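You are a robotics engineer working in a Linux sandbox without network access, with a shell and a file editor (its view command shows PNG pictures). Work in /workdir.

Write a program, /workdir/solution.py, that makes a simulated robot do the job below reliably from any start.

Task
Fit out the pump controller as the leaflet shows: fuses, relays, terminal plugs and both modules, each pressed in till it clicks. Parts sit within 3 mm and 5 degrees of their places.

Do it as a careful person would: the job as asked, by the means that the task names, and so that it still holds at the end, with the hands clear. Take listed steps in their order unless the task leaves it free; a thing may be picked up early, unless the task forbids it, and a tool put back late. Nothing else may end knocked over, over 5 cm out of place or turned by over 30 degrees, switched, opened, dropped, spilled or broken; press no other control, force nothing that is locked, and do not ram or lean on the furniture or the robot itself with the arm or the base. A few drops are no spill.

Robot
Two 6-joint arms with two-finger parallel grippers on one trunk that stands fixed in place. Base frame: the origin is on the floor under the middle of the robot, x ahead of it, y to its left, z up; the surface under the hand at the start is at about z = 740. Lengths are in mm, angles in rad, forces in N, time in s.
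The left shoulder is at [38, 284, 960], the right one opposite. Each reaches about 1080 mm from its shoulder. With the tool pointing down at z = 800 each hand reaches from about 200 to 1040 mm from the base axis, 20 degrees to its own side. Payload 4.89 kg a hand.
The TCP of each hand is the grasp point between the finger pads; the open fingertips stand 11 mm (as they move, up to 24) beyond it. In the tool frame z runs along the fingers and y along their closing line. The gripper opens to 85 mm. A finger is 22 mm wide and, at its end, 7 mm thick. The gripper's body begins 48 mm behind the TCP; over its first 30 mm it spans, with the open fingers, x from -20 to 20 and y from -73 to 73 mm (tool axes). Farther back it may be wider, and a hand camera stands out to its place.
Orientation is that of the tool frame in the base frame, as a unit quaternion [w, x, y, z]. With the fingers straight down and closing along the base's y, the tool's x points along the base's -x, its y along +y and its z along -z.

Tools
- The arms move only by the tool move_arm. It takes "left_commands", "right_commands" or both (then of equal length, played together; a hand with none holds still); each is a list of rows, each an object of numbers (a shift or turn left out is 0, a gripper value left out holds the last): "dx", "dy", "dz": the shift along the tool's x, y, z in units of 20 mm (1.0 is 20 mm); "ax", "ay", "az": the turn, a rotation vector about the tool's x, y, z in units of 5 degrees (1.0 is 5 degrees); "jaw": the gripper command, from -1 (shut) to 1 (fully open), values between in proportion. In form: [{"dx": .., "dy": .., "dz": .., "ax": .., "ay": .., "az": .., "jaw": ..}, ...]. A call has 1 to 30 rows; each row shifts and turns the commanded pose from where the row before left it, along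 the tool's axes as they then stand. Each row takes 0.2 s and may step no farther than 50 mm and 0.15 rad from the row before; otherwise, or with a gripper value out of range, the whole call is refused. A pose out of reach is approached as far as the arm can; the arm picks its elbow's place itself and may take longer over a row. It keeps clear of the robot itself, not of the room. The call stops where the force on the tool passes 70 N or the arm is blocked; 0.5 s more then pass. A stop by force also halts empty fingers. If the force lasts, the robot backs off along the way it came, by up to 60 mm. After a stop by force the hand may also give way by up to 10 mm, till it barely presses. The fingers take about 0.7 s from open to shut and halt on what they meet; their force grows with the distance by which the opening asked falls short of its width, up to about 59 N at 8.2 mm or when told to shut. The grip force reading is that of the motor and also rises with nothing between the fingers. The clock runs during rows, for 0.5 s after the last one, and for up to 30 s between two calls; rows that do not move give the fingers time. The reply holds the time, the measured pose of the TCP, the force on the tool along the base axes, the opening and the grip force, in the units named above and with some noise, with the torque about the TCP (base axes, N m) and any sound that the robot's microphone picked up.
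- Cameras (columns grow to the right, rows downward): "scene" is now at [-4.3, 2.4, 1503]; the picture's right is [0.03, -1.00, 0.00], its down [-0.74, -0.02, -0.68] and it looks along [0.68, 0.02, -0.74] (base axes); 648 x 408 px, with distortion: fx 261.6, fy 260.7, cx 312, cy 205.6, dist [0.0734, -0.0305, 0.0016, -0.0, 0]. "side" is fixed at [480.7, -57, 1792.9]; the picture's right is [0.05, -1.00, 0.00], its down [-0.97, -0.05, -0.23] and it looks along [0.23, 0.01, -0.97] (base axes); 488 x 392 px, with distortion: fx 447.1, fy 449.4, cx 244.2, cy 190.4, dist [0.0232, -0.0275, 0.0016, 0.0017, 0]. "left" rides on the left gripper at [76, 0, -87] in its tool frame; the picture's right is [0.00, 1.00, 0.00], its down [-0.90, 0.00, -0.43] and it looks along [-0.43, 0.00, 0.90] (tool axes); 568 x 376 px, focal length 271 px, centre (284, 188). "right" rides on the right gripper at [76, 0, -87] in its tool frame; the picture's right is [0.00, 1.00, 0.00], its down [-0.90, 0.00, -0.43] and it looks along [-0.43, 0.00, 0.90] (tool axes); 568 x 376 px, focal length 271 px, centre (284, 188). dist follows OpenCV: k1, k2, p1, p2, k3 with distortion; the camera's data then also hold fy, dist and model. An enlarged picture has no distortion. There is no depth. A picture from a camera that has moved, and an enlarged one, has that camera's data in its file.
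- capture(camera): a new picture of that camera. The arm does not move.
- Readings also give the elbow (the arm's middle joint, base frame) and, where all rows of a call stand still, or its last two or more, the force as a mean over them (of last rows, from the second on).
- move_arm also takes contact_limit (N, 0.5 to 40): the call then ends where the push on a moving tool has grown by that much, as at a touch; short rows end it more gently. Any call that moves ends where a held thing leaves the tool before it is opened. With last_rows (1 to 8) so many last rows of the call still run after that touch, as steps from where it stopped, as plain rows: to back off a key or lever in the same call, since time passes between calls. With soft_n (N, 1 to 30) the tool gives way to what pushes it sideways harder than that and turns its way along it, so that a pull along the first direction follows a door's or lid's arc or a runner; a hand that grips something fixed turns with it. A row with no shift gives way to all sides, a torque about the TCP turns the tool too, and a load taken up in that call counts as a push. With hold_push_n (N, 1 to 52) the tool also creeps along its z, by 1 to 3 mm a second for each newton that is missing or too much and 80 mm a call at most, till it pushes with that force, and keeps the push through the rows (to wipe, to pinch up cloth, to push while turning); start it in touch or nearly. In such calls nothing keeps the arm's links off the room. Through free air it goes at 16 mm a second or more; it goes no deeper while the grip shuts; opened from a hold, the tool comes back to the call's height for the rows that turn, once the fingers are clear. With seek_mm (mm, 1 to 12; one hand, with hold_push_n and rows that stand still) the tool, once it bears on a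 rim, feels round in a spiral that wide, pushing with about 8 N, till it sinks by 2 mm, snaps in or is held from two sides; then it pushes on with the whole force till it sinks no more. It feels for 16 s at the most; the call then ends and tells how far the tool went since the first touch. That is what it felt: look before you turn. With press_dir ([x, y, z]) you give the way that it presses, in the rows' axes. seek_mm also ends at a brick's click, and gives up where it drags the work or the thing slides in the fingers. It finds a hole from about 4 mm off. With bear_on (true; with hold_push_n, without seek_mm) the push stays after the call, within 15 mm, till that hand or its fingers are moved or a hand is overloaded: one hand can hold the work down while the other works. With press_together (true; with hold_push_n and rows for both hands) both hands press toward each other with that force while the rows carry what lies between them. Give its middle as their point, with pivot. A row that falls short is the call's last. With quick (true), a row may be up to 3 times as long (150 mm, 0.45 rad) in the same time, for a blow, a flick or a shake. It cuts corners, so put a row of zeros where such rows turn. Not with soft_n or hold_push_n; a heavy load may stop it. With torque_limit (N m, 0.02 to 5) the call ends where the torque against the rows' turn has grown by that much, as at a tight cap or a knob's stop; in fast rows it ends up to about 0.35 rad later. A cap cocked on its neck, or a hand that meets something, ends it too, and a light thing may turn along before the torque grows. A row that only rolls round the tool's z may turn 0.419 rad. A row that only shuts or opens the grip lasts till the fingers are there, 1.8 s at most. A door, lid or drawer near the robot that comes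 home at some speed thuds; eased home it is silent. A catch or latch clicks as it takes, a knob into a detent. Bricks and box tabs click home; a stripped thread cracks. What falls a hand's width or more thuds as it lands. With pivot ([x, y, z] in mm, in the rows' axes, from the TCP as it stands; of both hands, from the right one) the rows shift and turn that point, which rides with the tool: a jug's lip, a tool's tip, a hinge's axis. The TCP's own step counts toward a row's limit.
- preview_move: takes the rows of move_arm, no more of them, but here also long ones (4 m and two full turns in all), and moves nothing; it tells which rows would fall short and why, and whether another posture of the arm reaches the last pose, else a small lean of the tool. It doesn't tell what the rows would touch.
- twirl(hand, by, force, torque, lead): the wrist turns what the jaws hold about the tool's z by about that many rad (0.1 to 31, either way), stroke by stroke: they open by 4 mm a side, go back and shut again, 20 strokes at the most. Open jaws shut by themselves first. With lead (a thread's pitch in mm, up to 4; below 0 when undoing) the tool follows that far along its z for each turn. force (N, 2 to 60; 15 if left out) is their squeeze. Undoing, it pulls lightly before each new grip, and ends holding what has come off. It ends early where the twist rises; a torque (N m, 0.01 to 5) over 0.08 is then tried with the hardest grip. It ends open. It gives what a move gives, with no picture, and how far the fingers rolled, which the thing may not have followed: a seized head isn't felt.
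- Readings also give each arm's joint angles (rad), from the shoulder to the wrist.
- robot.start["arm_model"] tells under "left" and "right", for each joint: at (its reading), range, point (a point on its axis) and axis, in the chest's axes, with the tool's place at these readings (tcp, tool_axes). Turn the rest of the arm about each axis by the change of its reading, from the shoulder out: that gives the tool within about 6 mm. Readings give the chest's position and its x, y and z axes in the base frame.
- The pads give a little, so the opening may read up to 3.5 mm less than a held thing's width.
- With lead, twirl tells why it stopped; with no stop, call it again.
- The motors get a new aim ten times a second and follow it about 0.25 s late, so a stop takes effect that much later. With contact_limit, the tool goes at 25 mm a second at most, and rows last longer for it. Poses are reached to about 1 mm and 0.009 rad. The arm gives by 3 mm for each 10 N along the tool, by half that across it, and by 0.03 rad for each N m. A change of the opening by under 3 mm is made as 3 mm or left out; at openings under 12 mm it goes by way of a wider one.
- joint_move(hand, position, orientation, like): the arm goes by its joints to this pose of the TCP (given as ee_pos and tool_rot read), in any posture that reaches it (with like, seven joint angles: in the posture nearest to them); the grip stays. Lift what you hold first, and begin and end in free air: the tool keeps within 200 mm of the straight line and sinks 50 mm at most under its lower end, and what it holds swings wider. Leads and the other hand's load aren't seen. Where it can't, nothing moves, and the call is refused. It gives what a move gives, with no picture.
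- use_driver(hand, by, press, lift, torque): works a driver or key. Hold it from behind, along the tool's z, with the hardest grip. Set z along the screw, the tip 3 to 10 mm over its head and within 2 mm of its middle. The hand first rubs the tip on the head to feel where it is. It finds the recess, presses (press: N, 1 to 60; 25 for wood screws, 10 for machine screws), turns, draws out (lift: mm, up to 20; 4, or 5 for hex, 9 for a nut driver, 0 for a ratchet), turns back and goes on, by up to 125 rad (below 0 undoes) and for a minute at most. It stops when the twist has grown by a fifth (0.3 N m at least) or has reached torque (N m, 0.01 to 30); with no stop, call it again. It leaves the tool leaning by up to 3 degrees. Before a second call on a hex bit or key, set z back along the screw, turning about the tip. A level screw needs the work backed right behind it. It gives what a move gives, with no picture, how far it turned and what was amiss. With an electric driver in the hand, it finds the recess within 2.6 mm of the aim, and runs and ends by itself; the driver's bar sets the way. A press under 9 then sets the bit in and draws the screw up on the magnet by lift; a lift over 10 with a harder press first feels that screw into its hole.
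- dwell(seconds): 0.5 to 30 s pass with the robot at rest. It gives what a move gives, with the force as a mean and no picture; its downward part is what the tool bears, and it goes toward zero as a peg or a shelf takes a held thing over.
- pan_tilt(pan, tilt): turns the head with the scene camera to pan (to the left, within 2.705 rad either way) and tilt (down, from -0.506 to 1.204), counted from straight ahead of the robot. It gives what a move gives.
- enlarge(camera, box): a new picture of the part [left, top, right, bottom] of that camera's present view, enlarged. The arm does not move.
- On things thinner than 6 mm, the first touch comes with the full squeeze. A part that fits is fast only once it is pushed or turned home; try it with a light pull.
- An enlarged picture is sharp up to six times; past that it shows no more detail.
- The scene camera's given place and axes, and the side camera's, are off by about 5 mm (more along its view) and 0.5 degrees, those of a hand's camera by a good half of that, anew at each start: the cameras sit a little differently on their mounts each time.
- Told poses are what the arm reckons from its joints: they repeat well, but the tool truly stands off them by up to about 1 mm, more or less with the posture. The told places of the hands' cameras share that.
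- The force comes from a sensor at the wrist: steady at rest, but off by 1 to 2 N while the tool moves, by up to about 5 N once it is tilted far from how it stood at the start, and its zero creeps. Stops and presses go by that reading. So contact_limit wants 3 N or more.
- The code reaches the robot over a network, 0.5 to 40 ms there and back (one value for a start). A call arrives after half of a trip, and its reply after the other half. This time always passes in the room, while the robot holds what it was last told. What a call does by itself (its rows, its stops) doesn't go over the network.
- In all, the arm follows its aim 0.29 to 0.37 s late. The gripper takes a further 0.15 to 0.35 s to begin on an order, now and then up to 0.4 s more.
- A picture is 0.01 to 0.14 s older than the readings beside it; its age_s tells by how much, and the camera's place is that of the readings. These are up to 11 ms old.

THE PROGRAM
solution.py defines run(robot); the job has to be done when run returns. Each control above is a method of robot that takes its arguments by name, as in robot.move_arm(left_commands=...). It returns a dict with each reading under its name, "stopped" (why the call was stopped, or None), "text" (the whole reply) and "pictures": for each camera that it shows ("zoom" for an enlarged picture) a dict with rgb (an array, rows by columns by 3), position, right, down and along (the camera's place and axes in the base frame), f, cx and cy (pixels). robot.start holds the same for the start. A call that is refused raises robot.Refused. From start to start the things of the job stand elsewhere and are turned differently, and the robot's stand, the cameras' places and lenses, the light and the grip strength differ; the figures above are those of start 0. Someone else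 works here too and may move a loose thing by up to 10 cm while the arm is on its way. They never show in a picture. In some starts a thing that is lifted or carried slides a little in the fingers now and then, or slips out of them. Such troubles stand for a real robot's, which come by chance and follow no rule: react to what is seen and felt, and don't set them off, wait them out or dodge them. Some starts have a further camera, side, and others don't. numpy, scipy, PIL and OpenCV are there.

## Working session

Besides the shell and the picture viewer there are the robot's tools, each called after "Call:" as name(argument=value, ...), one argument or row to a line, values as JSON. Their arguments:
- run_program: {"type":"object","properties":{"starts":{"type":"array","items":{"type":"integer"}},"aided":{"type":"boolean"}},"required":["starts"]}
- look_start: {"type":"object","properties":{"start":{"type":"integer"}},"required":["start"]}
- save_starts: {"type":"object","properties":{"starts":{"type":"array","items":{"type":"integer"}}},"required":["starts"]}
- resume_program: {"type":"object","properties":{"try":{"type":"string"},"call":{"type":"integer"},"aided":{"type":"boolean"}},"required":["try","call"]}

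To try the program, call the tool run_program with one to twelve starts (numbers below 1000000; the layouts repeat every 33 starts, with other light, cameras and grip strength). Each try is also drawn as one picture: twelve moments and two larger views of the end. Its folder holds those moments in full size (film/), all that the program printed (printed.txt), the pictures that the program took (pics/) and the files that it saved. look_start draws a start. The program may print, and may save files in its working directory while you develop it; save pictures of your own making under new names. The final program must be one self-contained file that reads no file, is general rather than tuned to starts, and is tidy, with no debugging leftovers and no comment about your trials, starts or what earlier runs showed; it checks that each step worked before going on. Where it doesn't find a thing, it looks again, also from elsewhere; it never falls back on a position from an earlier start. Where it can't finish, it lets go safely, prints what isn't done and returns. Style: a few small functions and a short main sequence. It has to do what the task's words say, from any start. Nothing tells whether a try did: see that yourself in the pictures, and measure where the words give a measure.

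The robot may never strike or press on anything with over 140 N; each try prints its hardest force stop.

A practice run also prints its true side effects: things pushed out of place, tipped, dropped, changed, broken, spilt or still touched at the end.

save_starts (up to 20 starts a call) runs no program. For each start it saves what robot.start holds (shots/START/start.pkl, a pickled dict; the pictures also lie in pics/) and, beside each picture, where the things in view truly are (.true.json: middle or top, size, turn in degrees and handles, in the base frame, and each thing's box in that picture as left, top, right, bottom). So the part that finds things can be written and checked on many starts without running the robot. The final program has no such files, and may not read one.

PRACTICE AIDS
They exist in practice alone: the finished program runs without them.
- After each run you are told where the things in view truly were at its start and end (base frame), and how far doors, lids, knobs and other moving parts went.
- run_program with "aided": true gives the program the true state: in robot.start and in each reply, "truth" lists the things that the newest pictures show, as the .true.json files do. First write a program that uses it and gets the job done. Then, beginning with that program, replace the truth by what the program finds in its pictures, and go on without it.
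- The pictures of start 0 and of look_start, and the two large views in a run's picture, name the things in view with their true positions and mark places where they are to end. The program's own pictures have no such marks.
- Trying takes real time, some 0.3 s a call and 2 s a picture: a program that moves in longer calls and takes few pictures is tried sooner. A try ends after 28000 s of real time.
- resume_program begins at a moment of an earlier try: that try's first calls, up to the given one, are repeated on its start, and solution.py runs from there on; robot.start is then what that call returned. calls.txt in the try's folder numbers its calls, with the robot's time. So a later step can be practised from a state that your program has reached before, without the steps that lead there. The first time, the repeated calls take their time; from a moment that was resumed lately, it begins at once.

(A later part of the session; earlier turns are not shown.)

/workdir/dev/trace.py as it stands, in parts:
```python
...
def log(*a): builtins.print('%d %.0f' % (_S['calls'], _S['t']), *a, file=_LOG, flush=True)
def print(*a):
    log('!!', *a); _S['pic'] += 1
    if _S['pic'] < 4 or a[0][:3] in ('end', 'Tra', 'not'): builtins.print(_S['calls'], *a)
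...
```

```bash
cd /workdir && ls runs; cat dev/e4.py dev/e5.py; cat tools/lg.sh tools/build.sh; for r in runs/011*; do echo == $r; grep -v "find_part\|near\|FIND\|calib\|take_plan" $r/log.txt | cut -c1-150 | head -60; done | head -150
```

```text
003_start0
004_start0
005_start0
006_start0
007_start0
008_start1
008_start2
008_start3
008_start5
009_start10
009_start11
009_start12
009_start21
009_start22
009_start30
009_start32
009_start4
009_start6
009_start7
009_start8
009_start9
010_start0
010_start5
011_start21
011_start3
011_start5
011_start8
012_start12
012_start5
def set_in(bench, arm):
    part = arm.held
    clear = pose((3 + max(8, -part.shape.extent[0, 0, 2])) * Z)
    arm.travel(pose(10 * Z) @ clear @ bench.seat(part) @ inv(arm.grip))
    for _ in range(2):
        check_grip(arm); seat = sight_seat(bench, arm, part); hover(arm, clear @ seat)
    F0=arm.force; c=arm.clicks; R=seat[:3,:3]
    for i in range(16):
        arm.send([dict(zip(('dx','dy','dz'),(-2*arm.tool[2,:3]/20).tolist()))])
        log('  PUSH',_six(inv(seat)@part.frame),(arm.force-F0)@R,arm.clicks-c)
        if arm.force[2]-F0[2]>42 or arm.clicks>c: break
    glance(arm,part,arm.tool[:3,1]); part.clicked=arm.clicks>c
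    for i in range(3):
        f=(arm.force-F0)@arm.tool[:3,:3]
        if norm(f)<4: break
        arm.shift(arm.tool[:3,:3]@(f*(.15,.15,.3))); log('  RELAX',_six(inv(seat)@part.frame),(arm.force-F0)@R)
    let_go(arm)
def _run(robot):
    bench = Bench(robot); survey(bench); P=bench.parts
    tr=robot.capture(camera='scene')['truth']+robot.start['truth']; PL={23:P[6],30:P[7],38:P[8]}; seen=[]
    for t in tr:
        c=np.array(t['centre'])
        if any(norm(c-s)<3 for s in seen): continue
        seen.append(c); n=t['name']
        p=PL[round(t['size'][0])] if 'plug' in n else next((p for p in P if p.name in n and p.frame is None),None)
        if p: p.frame=pose(c)@turn(Z*np.radians(t['yaw']))@turn(X*np.radians(t['tilt']))@pose(-p.shape.middle); p.doubtful=True
    k=int(P[9].middle[0])%3
    for part in (P[3+k],P[6+k],P[10],P[9]):
        try:
            find(bench,part)
            for i in range(3):
                arm, part.frame, hold, width, stop = next_move(bench, part, 0); pick(arm, part, hold, width)
                set_in(bench, arm) if stop is None else set_down(arm, stop)
                inspect(bench,part)
                if stop is None: break
            if not part.clicked and off_seat(bench,part)[0]<3: press(bench,part); part.frame=bench.seat(part); inspect(bench,part)
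        except Setback as e: print(part.name,e); free_hands(bench)
def set_in(bench, arm):
    part = arm.held
    clear = pose((3 + max(8, -part.shape.extent[0, 0, 2])) * Z)
    arm.travel(pose(10 * Z) @ clear @ bench.seat(part) @ inv(arm.grip))
    for _ in range(2):
        check_grip(arm); seat = sight_seat(bench, arm, part); hover(arm, clear @ seat)
    R=seat[:3,:3]
    for off in ((0,0,0),(0,2.5,0),(0,-2.5,0),(2.5,0,0),(-2,2,0)):
        hover(arm, clear @ seat @ pose(off)); F0=arm.force; arm.shift(-8*Z,2,contact_limit=4); a=_six(inv(seat)@part.frame)[:3]; t=_S['t']
        r=bench.robot.move_arm(**{arm.side+'_commands':[{'dx':0}]*2},hold_push_n=12,seek_mm=4,press_dir=(-arm.tool[2,:3]).tolist()); arm.read(r)
        log('  SEEK',a,_six(inv(seat)@part.frame),(arm.force-F0)@R,'%.0fs'%(_S['t']-t),[l for l in r['text'].split('\n') if not l.startswith(('left_','right_','time','chest','head','left j','right j'))])
        for i in range(2): arm.shift(arm.tool[:3,:3]@((arm.force-F0)@arm.tool[:3,:3]*(.15,.15,.3)))
        log('  RELAX',_six(inv(seat)@part.frame),(arm.force-F0)@R)
        if off[0]!=-2: arm.shift(7*Z); check_grip(arm); seat=sight_seat(bench,arm,part)
    let_go(arm)
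def _run(robot):
    bench = Bench(robot); survey(bench); P=bench.parts
    tr=robot.capture(camera='scene')['truth']+robot.start['truth']; PL={23:P[6],30:P[7],38:P[8]}; seen=[]
    for t in tr:
        c=np.array(t['centre'])
        if any(norm(c-s)<3 for s in seen): continue
        seen.append(c); n=t['name']
        p=PL[round(t['size'][0])] if 'plug' in n else next((p for p in P if p.name in n and p.frame is None),None)
        if p: p.frame=pose(c)@turn(Z*np.radians(t['yaw']))@turn(X*np.radians(t['tilt']))@pose(-p.shape.middle); p.doubtful=True
    k=int(P[9].middle[0])%3
    for part in (P[3+k],P[6+k],P[9],P[10]):
        try:
            find(bench,part)
            for i in range(3):
                arm, part.frame, hold, width, stop = next_move(bench, part, 0); pick(arm, part, hold, width)
                set_in(bench, arm) if stop is None else set_down(arm, stop)
                inspect(bench,part)
                if stop is None: break
            if 0 and off_seat(bench,part)[0]<3: press(bench,part); part.frame=bench.seat(part); inspect(bench,part)
        except Setback as e: print(part.name,e); free_hands(bench)
#!/bin/bash
# lg.sh RUN FROM TO [pattern]
awk -v a=$2 -v b=$3 '$1>=a && $1<=b' /workdir/runs/$1/log.txt | grep -E "${4:-.}" | sed -E 's/^([0-9]+) [0-9]+ +/\1 /; s/ +/ /g; s/\[ /[/g; s/ \]/]/g; s/-?0\.([] ])/0\1/g; s/\.([] ])/\1/g; s/\((left|right) hand\)//' | cut -c1-${5:-170}
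#!/bin/bash
cd /workdir; cat src/[0-9]*.py > dev/lib.py; cat dev/lib.py "$@" > solution.py
== runs/011_start21
67 106 PLAN relay left w 28 [878.4 134.  752. ] 0 > 0 [490.5 -61.  751. ] cpu 23
68 111     mv l {} [826.9  78.7 865.1] F [ 1.  -0.1  0.7] op 35.9 
70 116   glance 0.77 [ 0.1 -0.  -0.4 -0.1 -0.2 -0.1]
74 122     mv l {'contact_limit': 6} [879.3 132.  772.6] F [-0.6  0.2  0.4] op 35.9 
78 127     mv l {} [880.3 133.1 772.5] F [-0.9  0.3  0.4] op 28.1 
82 137   grip 0.72 [ 0.7 -0.   0.7 -0.  -0.1  0. ]
85 140   hover [-0.   0.5  3.9 -0.4 -0.4 -0.1] F [-0.4  0.3 -0.3]
86 142     mv l {'contact_limit': 4} [490.2 -73.5 772.8] F [-0.5  0.2  0.6] op 28.1 stopped in row 6 (left hand): TOUCH
86 142   touch [ 0.5  0.3  0.6 -0.4 -0.4 -0.1]
87 144     mv l {} [490.2 -73.5 772.8] F [-0.4  0.   0.3] op 36.3 
93 157  inspect 0.83 [-1.   0.4  0.   0.3  0.4  0. ] off [321.4 -15.4 178.7]
93 157 PLAN relay right w 28 [489.9 -74.3 751.7] 45 > -45 seat cpu 24
94 159     mv r {} [546.  -16.3 861.2] F [-1.1 -2.3 -0.4] op 36.3 
97 167   glance 0.85 [ 0.3 -0.1  0.1  0.2  0.1 -0. ]
101 173     mv r {'contact_limit': 6} [490.  -96.  770.4] F [-1.   1.8  0.3] op 36.3 
105 178     mv r {} [489.2 -96.7 769.8] F [-1.1  2.   0.3] op 28.1 
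108 186   grip 0.66 [-0.7  0.2  1.  -0.   1.9 -0. ]
109 186   seat 0.82 [ 0.1 -0.1 -0.2 -0.   0.1  0. ]
113 190   grip 0.65 [-0.6 -0.4  0.  -0.   0.9  0. ]
114 190   seat 0.79 [ 0.2 -0.1 -0.3  0.1  0.1  0. ]
118 194   PUSH [ 0.6 -0.1  9.   0.1  0.  -0.1] [ 0.  -0.1  0.7] 0
119 195   PUSH [ 0.5 -0.   9.   0.   0.1 -0.1] [1.  0.1 4.6] 0
120 196     mv r {} [787.   41.9 811.1] F [-3.   1.4  8.1] op 28.1 
120 196   PUSH [ 0.5 -0.   9.  -0.2  0.2  0.1] [1.8 0.5 8.3] 0
121 197     mv r {} [786.9  41.7 811. ] F [-3.7  1.1 11.7] op 28.1 
121 197   PUSH [ 0.6  0.   9.  -0.5  0.3  0.1] [ 2.5  0.8 11.9] 0
122 198     mv r {} [786.9  41.6 810.9] F [-4.5  0.7 15.5] op 28.1 
122 198   PUSH [ 0.5  0.   9.  -0.6  0.4  0. ] [ 3.3  1.2 15.7] 0
123 199     mv r {} [786.7  41.5 811.1] F [-5.2  0.7 19.2] op 28.1 
123 199   PUSH [ 0.7 -0.   9.2 -0.8  0.5  0.2] [ 4.   1.2 19.4] 0
124 200     mv r {} [786.7  41.4 811.1] F [-5.8  0.5 22.8] op 28.1 
124 200   PUSH [ 0.6  0.   9.3 -0.9  0.5  0.1] [ 4.6  1.5 23. ] 0
125 200     mv r {} [786.7  41.3 811. ] F [-6.6  0.3 26.8] op 28.1 
125 200   PUSH [ 0.6  0.   9.2 -1.1  0.6  0.2] [ 5.3  1.7 27. ] 0
126 201     mv r {} [786.7  41.1 810.9] F [-7.7  0.2 30.8] op 28.1 
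126 201   PUSH [ 0.6  0.1  9.2 -1.3  0.6  0.3] [ 6.4  1.8 31. ] 0
127 202     mv r {} [786.9  41.  810.9] F [-10.8  -0.2  33.2] op 28.1 
127 202   PUSH [ 0.5  0.1  9.3 -1.4  0.5  0.4] [ 9.5  2.3 33.4] 0
128 203     mv r {} [786.8  40.8 810.5] F [-9.4  0.1 36.2] op 28.1 
128 203   PUSH [ 0.4  0.2  8.9 -1.6  0.8  0.4] [ 8.1  2.  36.4] 0
129 204     mv r {} [787.   40.7 810.5] F [-12.5  -0.4  40.4] op 28.1 
129 204   PUSH [ 0.3  0.2  9.  -1.8  0.6  0.4] [11.2  2.6 40.6] 0
130 205     mv r {} [786.8  40.5 810.4] F [-11.2  -0.2  43.7] op 28.1 
130 205   PUSH [ 0.4  0.2  9.  -2.1  0.9  0.5] [ 9.9  2.3 43.9] 0
131 205   grip 0.61 [-2.  -0.4  2.4 -0.  -2.2  0. ]
132 206     mv r {} [786.7  40.6 810.4] F [-2.3  9.  25.8] op 28.1 
132 206   RELAX [ 0.3  0.2  8.9 -1.9  1.1  0.3] [ 1.3 -7.2 26. ]
133 207     mv r {} [786.3  39.6 810.7] F [-0.4  6.9 17. ] op 28.1 
133 207   RELAX [ 0.9  1.6  9.  -1.3  0.7  0.2] [-0.6 -5.1 17.2]
134 208     mv r {} [786.3  38.6 811.2] F [-0.4  4.2 11.3] op 28.1 
134 208   RELAX [ 0.9  3.   9.3 -0.7  0.5  0.1] [-0.7 -2.4 11.5]
135 210     mv r {} [786.2  38.5 811.1] F [-1.2  2.2  0.3] op 36.3 
147 231  inspect 0.81 [ 0.4  5.9 -0.7 -0.5  0.6  0.2] off [2.7 8.3 0.3]
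147 231 PRESS relay home tcp z 826.8
148 235     mv r {} [771.4  38.7 835.4] F [-0.8  2.3  0.1] op 0.0 
153 243     mv r {'contact_limit': 4} [787.8  60.8 834.7] F [-0.4 -0.1  0.9] op 0.0 stopped in row 6 (right hand): TOUCH
154 244     mv r {'hold_push_n': 12} [787.7  60.8 834.7] F [-2.4 -1.4 11. ] op 0.0 
155 246     mv r {'hold_push_n': 24} [787.7  60.8 834.6] F [-5.3 -3.  23.3] op 0.0 
156 248     mv r {'hold_push_n': 36} [787.7  60.8 834.6] F [-8.6 -5.  37.1] op 0.0 
157 249     mv r {'hold_push_n': 46} [787.7  60.8 834.5] F [-10.3  -6.2  45.8] op 0.0 
== runs/011_start3
62 97 PLAN relay left w 44 [858.5 454.4 758.6] 46 > -45 [507.5  50.  754. ] cpu 24
63 102     mv l {} [856.2 532.3 871.6] F [ 1.3 -1.1  0.9] op 52.4 
65 106   glance 0.83 [ 1.  -0.5  0.   0.2 -0.3 -0. ]
69 112     mv l {'contact_limit': 6} [863.8 470.5 775.5] F [ 1.3 -0.9  1.4] op 52.4 
73 117     mv l {} [863.7 469.7 776. ] F [ 1.3 -0.9  1.4] op 44.0 
77 127   grip 0.81 [-0.5 -0.4  0.   0.  -0.8 -0. ]
80 130   hover [-0.1 -0.2  3.7 -0.  -0.2  0.1] F [ 1.6 -1.2  1.1]
81 132     mv l {'contact_limit': 4} [493.9  67.  771.3] F [ 2.1 -1.2  4.2] op 44.0 
82 133   touch [ 0.6  0.3 -0.  -0.2  0.2  0.2]
83 134     mv l {} [493.9  67.  771.4] F [ 1.8 -1.3  1.5] op 52.4 
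88 142  inspect 0.78 [-0.6 -0.4  0.5  0.1  0.5 -0.7] off [391.3 -12.8 170.7]
88 142 PLAN relay left w 22 [493.5  49.9 754.5] -44 > 45 seat cpu 24
89 144     mv l {} [477.4   5.  818.5] F [-0.5  1.2 -1.5] op 30.4 
92 152   glance 0.78 [ 0.8 -0.4 -0.1 -0.5 -1.   0.4]
96 158     mv l {'contact_limit': 6} [472.3  49.5 771.3] F [2.  0.4 0. ] op 30.4 
100 162     mv l {} [472.8  49.7 771.3] F [2.5 0.4 0.6] op 22.0 
103 170   grip 0.77 [ 2.3 -0.5 -1.  -0.  -1.3  0. ]
104 170   seat 0.77 [ 0.7  1.3 -1.5  0.6 -0.8 -0.3]
108 173   grip 0.77 [-0.4 -0.9  0.7 -0.   0.   0. ]
109 173   seat 0.75 [ 0.4  2.2 -1.3 -0.2 -1.2 -0.5]
111 175     mv l {} [871.  139.1 809.5] F [ 5.  -7.4  1.4] op 22.0 
112 176     mv l {} [870.9 139.  809.5] F [ 4.7 -8.6 -0.2] op 22.0 
113 177     mv l {} [870.8 138.9 809.5] F [ 4.1 -7.9  3. ] op 22.0 
113 177   PUSH [ 0.2  1.3 10.7  0.4  0.1 -0.2] [ 0.4 -0.8  3.2] 0
114 178     mv l {} [870.8 138.9 809. ] F [ 4.7 -9.6  5.6] op 22.0 
114 178   PUSH [ 0.2  1.3 10.2  0.4  0.1 -0.2] [0.2 1.  5.8] 0
115 179     mv l {} [870.7 138.6 808.2] F [ 4.2 -9.8  7.5] op 22.0 
115 179   PUSH [ 0.3  1.5  9.4  0.4  0.2 -0. ] [0.8 1.1 7.7] 0
116 179     mv l {} [870.8 138.4 807.7] F [ 1.2 -9.6 11.4] op 22.0 
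116 179   PUSH [0.2 1.7 8.9 0.4 0.2 0.1] [ 3.6  0.2 11.6] 0
117 180     mv l {} [870.7 138.4 807.5] F [ 0.4 -9.5 13. ] op 22.0 
117 180   PUSH [0.3 1.7 8.8 0.5 0.4 0.1] [ 4.4 -0.1 13.2] 0
118 181     mv l {} [870.5 138.4 807.1] F [ 0.  -9.1 16.1] op 22.0 
118 181   PUSH [0.4 1.5 8.4 0.4 0.5 0.2] [ 4.7 -0.6 16.3] 0
119 182     mv l {} [870.5 138.4 806.3] F [-0.5 -8.9 19. ] op 22.0 
119 182   PUSH [0.2 1.6 7.7 0.4 0.8 0.2] [ 5.1 -0.9 19.2] 0
120 183     mv l {} [870.4 138.4 806. ] F [-0.6 -8.8 21.6] op 22.0 
120 183   PUSH [0.2 1.5 7.5 0.5 0.9 0.2] [ 5.2 -1.  21.8] 0
121 183     mv l {} [870.4 138.4 805.5] F [-1.  -8.4 24.4] op 22.0 
121 183   PUSH [0.2 1.6 7.  0.5 1.  0.2] [ 5.5 -1.5 24.6] 0
122 184     mv l {} [870.3 138.4 805.2] F [-1.5 -8.2 27. ] op 22.0 
122 184   PUSH [0.1 1.5 6.8 0.5 1.3 0.2] [ 6.  -1.8 27.2] 0
123 185     mv l {} [870.2 138.5 804.7] F [-1.8 -7.9 29.5] op 22.0 
123 185   PUSH [0.2 1.4 6.3 0.5 1.4 0.3] [ 6.2 -2.1 29.7] 0
124 186     mv l {} [870.3 138.3 801.1] F [-0.8 -8.7 27.4] op 22.0 heard: snap
124 186   PUSH [0.1 1.6 2.7 0.4 1.4 0.3] [ 5.4 -1.1 27.6] 1
125 186   grip 0.73 [ 0.1 -0.8  0.2 -0.  -0.3 -0. ]
126 187     mv l {} [870.4 138.3 801.1] F [  9.7 -10.6  15.7] op 22.0 
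126 187   RELAX [0.1 1.7 2.7 0.4 1.3 0.1] [-4.4  3.1 15.9]
127 188     mv l {} [870.4 138.3 801.1] F [ 9.9 -8.7 10.6] op 22.0 
127 188   RELAX [0.1 1.7 2.6 0.4 1.2 0.1] [-5.   1.2 10.8]
128 189     mv l {} [870.5 138.4 801.1] F [10.4 -9.1  7.7] op 22.0 
128 189   RELAX [0.1 1.6 2.6 0.4 1.  0.1] [-5.4  1.7  7.9]
129 191     mv l {} [870.5 138.3 801.1] F [ 1.9  0.2 -0.4] op 30.4 
134 198  inspect 0.80 [-0.1  0.8 -0.5 -0.5 -0.6 -0.6] off [1.5 0.8 1.8]
141 208 PLAN green plug left w 26 [843.  -26.  748.4] 0 > 0 [493.5  54.4 748.2] cpu 29
142 212     mv l {} [786.7 -78.6 862.8] F [ 0.9  1.1 -1.2] op 33.6 
144 217   glance 0.69 [ 0.9 -0.3 -0.9 -0.3 -0.6 -1.1]
148 222     mv l {'contact_limit': 6} [842.8 -25.8 770.6] F [0.2 0.1 0.2] op 33.6 
152 227     mv l {} [842.6 -25.6 770.3] F [ 0.1  0.2 -0.6] op 25.2 
== runs/011_start5
66 102 PLAN relay left w 28 [704.4 437.7 752. ] 45 > -45 seat cpu 22
67 106     mv l {} [723.5 392.8 819.3] F [0.1 0.1 0.2] op 35.9 
69 111   glance 0.84 [ 0.1 -0.1  0.2 -0.4  0.3 -0.2]
73 117     mv l {'contact_limit': 6} [721.6 447.2 777.7] F [ 0.2 -0.2 -0.1] op 35.9 
77 122     mv l {} [722.7 446.5 776.6] F [ 0.1 -0.5 -0.1] op 27.9 
80 129   grip 0.82 [-0.7 -0.4 -0.5  0.  -0.5  0. ]
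81 129   seat 0.76 [-0.1 -0.2  0.1 -0.   0.   0.3]
85 132   grip 0.76 [-1.1 -0.2  0.9 -0.   2.1 -0. ]
86 132   seat 0.74 [-0.  -0.1 -0.   0.1 -0.   0.3]
90 137   PUSH [-0.2  0.5  8.5  0.  -0.  -0.3] [-0.5 -0.2 -0. ] 0
91 137   PUSH [ 0.3  0.2  7.2 -0.1 -0.  -0.3] [-0.2 -0.5  1.7] 0
92 138   PUSH [ 0.2  0.2  6.3 -0.3 -0.1 -0.4] [-1.1 -0.   4.1] 0
93 139     mv l {} [587.5 171.5 806.7] F [-1.8 -0.2  9.8] op 27.9 
93 139   PUSH [ 0.2  0.4  5.8 -0.5 -0.1 -0.3] [-2.3  0.4  9.5] 0
94 140     mv l {} [587.6 171.6 806.2] F [-2.5 -0.4 13.4] op 27.9 
94 140   PUSH [ 0.3  0.4  5.4 -0.6 -0.  -0.2] [-3.   0.2 13.1] 0
95 141     mv l {} [587.6 171.7 805.7] F [-3.5 -0.8 16.9] op 27.9 
95 141   PUSH [ 0.2  0.4  5.  -0.9  0.  -0.3] [-4.  -0.2 16.6] 0
96 142     mv l {} [587.5 171.7 805. ] F [-4.  -1.1 21.1] op 27.9 
96 142   PUSH [ 0.2  0.1  4.5 -1.3 -0.1 -0.3] [-4.5 -0.5 20.8] 0
97 142     mv l {} [587.5 172.1 804.3] F [-5.  -1.6 24.5] op 27.9 
97 142   PUSH [ 0.1  0.5  3.9 -1.4  0.1 -0.3] [-5.5 -1.1 24.2] 0
98 143     mv l {} [587.7 172.3 803.5] F [-4.  -1.7 29.6] op 27.9 
98 143   PUSH [ 0.4  0.5  3.2 -1.8 -0.2 -0.3] [-4.5 -1.1 29.3] 0
99 144     mv l {} [587.8 172.1 802. ] F [-6.5  0.1 29.9] op 27.9 
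99 144   PUSH [ 0.3  0.3  1.7 -1.7  0.1 -0.4] [-7.   0.6 29.6] 0
100 145     mv l {} [587.5 172.2 800. ] F [-4.3 -2.5 31.2] op 27.9 heard: snap
```

```bash
cd /workdir && python3 - <<'E'
import re,glob
for f in sorted(glob.glob('runs/011*/log.txt')):
    cur=None
    for l in open(f):
        if 'PLAN' in l and 'seat' in l: print(); print(f[9:17], re.sub(r'\[.*\]','',l.split('PLAN')[1].split('cpu')[0]),end=': ')
        if 'PUSH' in l:
            a=[list(map(float,x.split())) for x in re.findall(r'\[([^\]]*)\]',l)]
            print('%.1f/%.0f%s'%(a[0][2],a[1][2],'*' if l.strip()[-1]=='1' else ''),end=' ')
E
echo; grep -h "SEEK\|PLAN" runs/012_start5/log.txt | cut -c1-110 | head -30
```

```text
start21/  relay right w 28  45 > -45 seat : 9.0/1 9.0/5 9.0/8 9.0/12 9.0/16 9.2/19 9.3/23 9.2/27 9.2/31 9.3/33 8.9/36 9.0/41 9.0/44 
start21/  green plug right w 23  60 > -30 seat : 
start21/  display module right w 56  -10 > 0 seat : 11.6/2 10.0/2 9.0/5 7.5/6 7.2/8 6.7/12 6.3/15 5.9/18 5.4/21 1.9/19* 
start21/  network module right w 46  32 > -60 seat : 9.6/-0 7.7/0 7.7/5 7.6/10 7.6/14 7.5/20 7.5/25 7.5/29 7.6/35 7.5/39 7.5/43 
start3/l  relay left w 22  -44 > 45 seat : 10.7/3 10.2/6 9.4/8 8.9/12 8.8/13 8.4/16 7.7/19 7.5/22 7.0/25 6.8/27 6.3/30 2.7/28* 
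start3/l  green plug left w 23  59 > -30 seat : 10.8/4 10.8/9 10.8/12 10.8/16 10.6/19 10.5/22 10.4/25 10.3/28 10.2/32 10.0/36 9.9/40 8.5/41 6.7/40 6.2/43 
start5/l  relay left w 28  45 > -45 seat : 8.5/-0 7.2/2 6.3/4 5.8/10 5.4/13 5.0/17 4.5/21 3.9/24 3.2/29 1.7/30 -0.2/31* 
start5/l  green plug right w 23  61 > -30 seat : 9.4/-0 8.0/1 7.9/7 8.0/12 8.0/14 7.9/18 8.0/24 7.9/28 7.9/33 7.8/37 6.8/40 5.6/41 -0.3/33 -0.3/36 -0.4/40 -1.6/42 
start5/l  display module left w 56  -5 > 0 seat : 10.6/1 9.6/3 8.3/5 7.5/7 7.0/10 6.4/12 5.6/15 4.7/16 1.7/16* 
start5/l  network module left w 46  51 > -45 seat : 9.4/-0 7.1/0 6.5/3 6.5/7 6.3/11 6.3/16 6.3/20 6.4/24 6.3/30 6.3/34 6.3/39 6.2/42 6.1/46 
start8/l  relay right w 28  45 > -45 seat : 9.4/2 9.5/7 9.4/11 9.5/15 9.4/19 5.1/16 3.6/18 3.0/20 2.0/24 1.5/28 1.0/31 0.2/34 -0.4/-23 -0.4/-19 -0.4/-14 -0.3/-10 
start8/l  display module right w 38  10 > 15 seat : 
66 98 PLAN relay left w 28 [704.3 437.6 751.8] 45 > -45 seat cpu 19
94 150   SEEK [0.6 0.5 6. ] [-0.1  3.5  2.9 -1.5  1.4  2.3] [-8.   3.4  9.7] 17s ['the left tool went since th
104 166   SEEK [0.9 2.7 4.8] [ 0.9  2.3  2.9  0.1 -1.4  2. ] [0.6 1.1 1. ] 7s ['the left tool went since the f
114 186   SEEK [ 0.4 -2.5  7.1] [-0.7  0.6  4.2 -2.1 -2.3 -0.5] [-0.  -0.   0.8] 12s ['the left tool went sinc
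124 202   SEEK [ 3.  -0.1  4.9] [ 0.4 -0.5  3.2 -3.2 -0.5  0.6] [0.4 0.3 1.4] 8s ['the left tool went since th
134 218   SEEK [-2.2  1.5  8. ] [-0.   2.5  4.7 -6.3 -1.4 -0.2] [-0.6 -1.2  0.9] 8s ['the left tool went since
150 250 PLAN green plug right w 23 [ 783.6 -279.4  750.9] 9 > 0 [ 502.5 -145.6  748.2] cpu 25
174 286 PLAN green plug right w 23 [ 501.7 -148.5  749. ] 61 > -30 seat cpu 25
201 333   SEEK [-0.  -0.5  7.6] [ 1.  -3.   6.6 -1.3 -0.4 -0.4] [0.2 0.8 0.5] 16s ['the right tool went since 
211 348   SEEK [ 0.5  2.  12.3] [ 1.1  0.3  6.9 -0.5  0.2 -0.8] [ 0.9  6.6 -2.7] 8s ['the right tool went sinc
221 366   SEEK [-0.2 -2.9 10.2] [ 1.1  1.6  8.3 -0.  -0.1 -0.1] [0.3 0.5 0.8] 11s ['the right tool went since 
231 386   SEEK [ 2.6 -0.9  8.3] [ 1.1 -1.6  6.8 -1.2 -0.4  0.2] [-0.   0.9  0.1] 12s ['the right tool went sin
241 408   SEEK [-2.2  1.4  8.6] [ 0.6 -2.2  7.   0.2  0.1  2.2] [-0.   0.1  0.9] 14s ['the right tool went sin
257 434 PLAN network module left w 46 [ 755.1 -239.1  761.6] 51 > -45 seat cpu 28
287 494   SEEK [-0.3 -0.1  7.4] [ 0.1  0.1  5.8 -1.  -1.2  1.7] [0.4 0.4 1.2] 14s ['the left tool went since t
297 513   SEEK [0.3 3.  7.7] [ 0.6  1.5  5.2 -1.8  1.2  0.4] [-0.5 -0.6  0.3] 11s ['the left tool went since t
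307 538   SEEK [-0.  -2.3  2.8] [ -2.9 -17.8  -6.   -0.4  -1.7   1.4] [1.6 3.  6.6] 18s ['the left tool went s
322 565 PLAN display module left w 56 [773.  -44.  752.2] -4 > 0 seat cpu 33
350 607   SEEK [0.8 1.4 9. ] [ 0.5  1.4  5.6 -0.4 -0.7  0.2] [-0.2 -0.   1.7] 6s ['the left tool went since th
360 622   SEEK [0.9 1.3 8.7] [ 0.4  1.4  5.1 -0.2  0.2  0.3] [ 1.4 -0.9  2. ] 8s ['the left tool went since th
370 638   SEEK [ 0.3 -3.  10.2] [ 0.4  1.   5.4 -0.2 -0.5  0.2] [ 0.3 -0.7  2.2] 8s ['the left tool went since
380 652   SEEK [ 2.8 -0.5 10.1] [ 0.8  1.4  5.5 -0.5  0.1 -0. ] [0.3 0.5 1.7] 7s ['the left tool went since th
390 667   SEEK [-2.4  2.2 10.6] [ 0.3  1.6  5.6  0.3 -1.   0.1] [-1.5 -0.2  0.6] 7s ['the left tool went since
```

```bash
cd /workdir; for r in 010_start0 010_start5 011_start5 011_start3 011_start21; do echo == $r; tools/lg.sh $r 0 9999 "PRESS|hold_push|inspect|FIT" 110 | grep -A7 -B1 "PRESS.*\(plug\|network\)" | head -32; done
```

```text
== 010_start0
== 010_start5
== 011_start5
191 inspect 0.62 [-1.3 -0.5 7.2 -4 1 -0.5] off [1.9 5.7 4.1]
191 PRESS green plug home tcp z 805.6
199 mv r {'hold_push_n': 12} [586 41.3 810.9] F [-2.2 -2.4 11.7] op 0.0 
200 mv r {'hold_push_n': 24} [585.9 40.4 810.4] F [-4.8 -6.4 23.9] op 0.0 
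201 mv r {'hold_push_n': 36} [586.6 39 805.2] F [-6.8 -12.1 34.9] op 0.0 heard: snap
207 inspect 0.73 [0.4 -0.9 1 -1.8 0.4 0] off [1.1 1 1.9]
256 inspect 0.84 [-0.4 -0.6 0.2 -0.2 -0.5 0.2] off [0.3 1.6 0.7]
312 inspect 0.77 [0.7 0 1 -6.8 0.3 -0.1] off [1.5 6.4 7.2]
312 PRESS network module home tcp z 826.3
319 mv l {'hold_push_n': 12} [763.2 141.6 832.6] F [-1.6 -0.6 11.8] op 0.0 
320 mv l {'hold_push_n': 24} [763.5 141.2 832.1] F [-3.7 -2.1 23.7] op 0.0 
321 mv l {'hold_push_n': 36} [763.5 140.1 829.7] F [-5.7 -4.1 35.1] op 0.0 
322 mv l {'hold_push_n': 46} [763.7 139.3 829.7] F [-8.2 -5.1 45.1] op 0.0 
323 mv l {'hold_push_n': 52} [763 137.9 825.7] F [-12.6 -7.6 50.2] op 0.0 heard: snap
329 inspect 0.85 [0.6 0.5 0.4 -1.8 0 0.1] off [0.6 0.4 1.8]
== 011_start3
== 011_start21
316 inspect 0.63 [0.5 2.4 0.3 -2.8 0.5 -0.3] off [0.4 6.2 2.3]
316 PRESS network module home tcp z 826.3
323 mv l {'hold_push_n': 12} [610.2 65.7 831] F [-2.4 -1.1 11] op 0.0 
324 mv l {'hold_push_n': 24} [610.3 65.3 829.8] F [-5.8 -0.5 24] op 0.0 
325 mv l {'hold_push_n': 36} [610 65.2 824.9] F [-8.6 -0.7 35] op 0.0 heard: snap
331 inspect 0.78 [0.1 -0.4 -0.1 -0.2 0.1 -0.1] off [0.5 -0.1 0.3]
```

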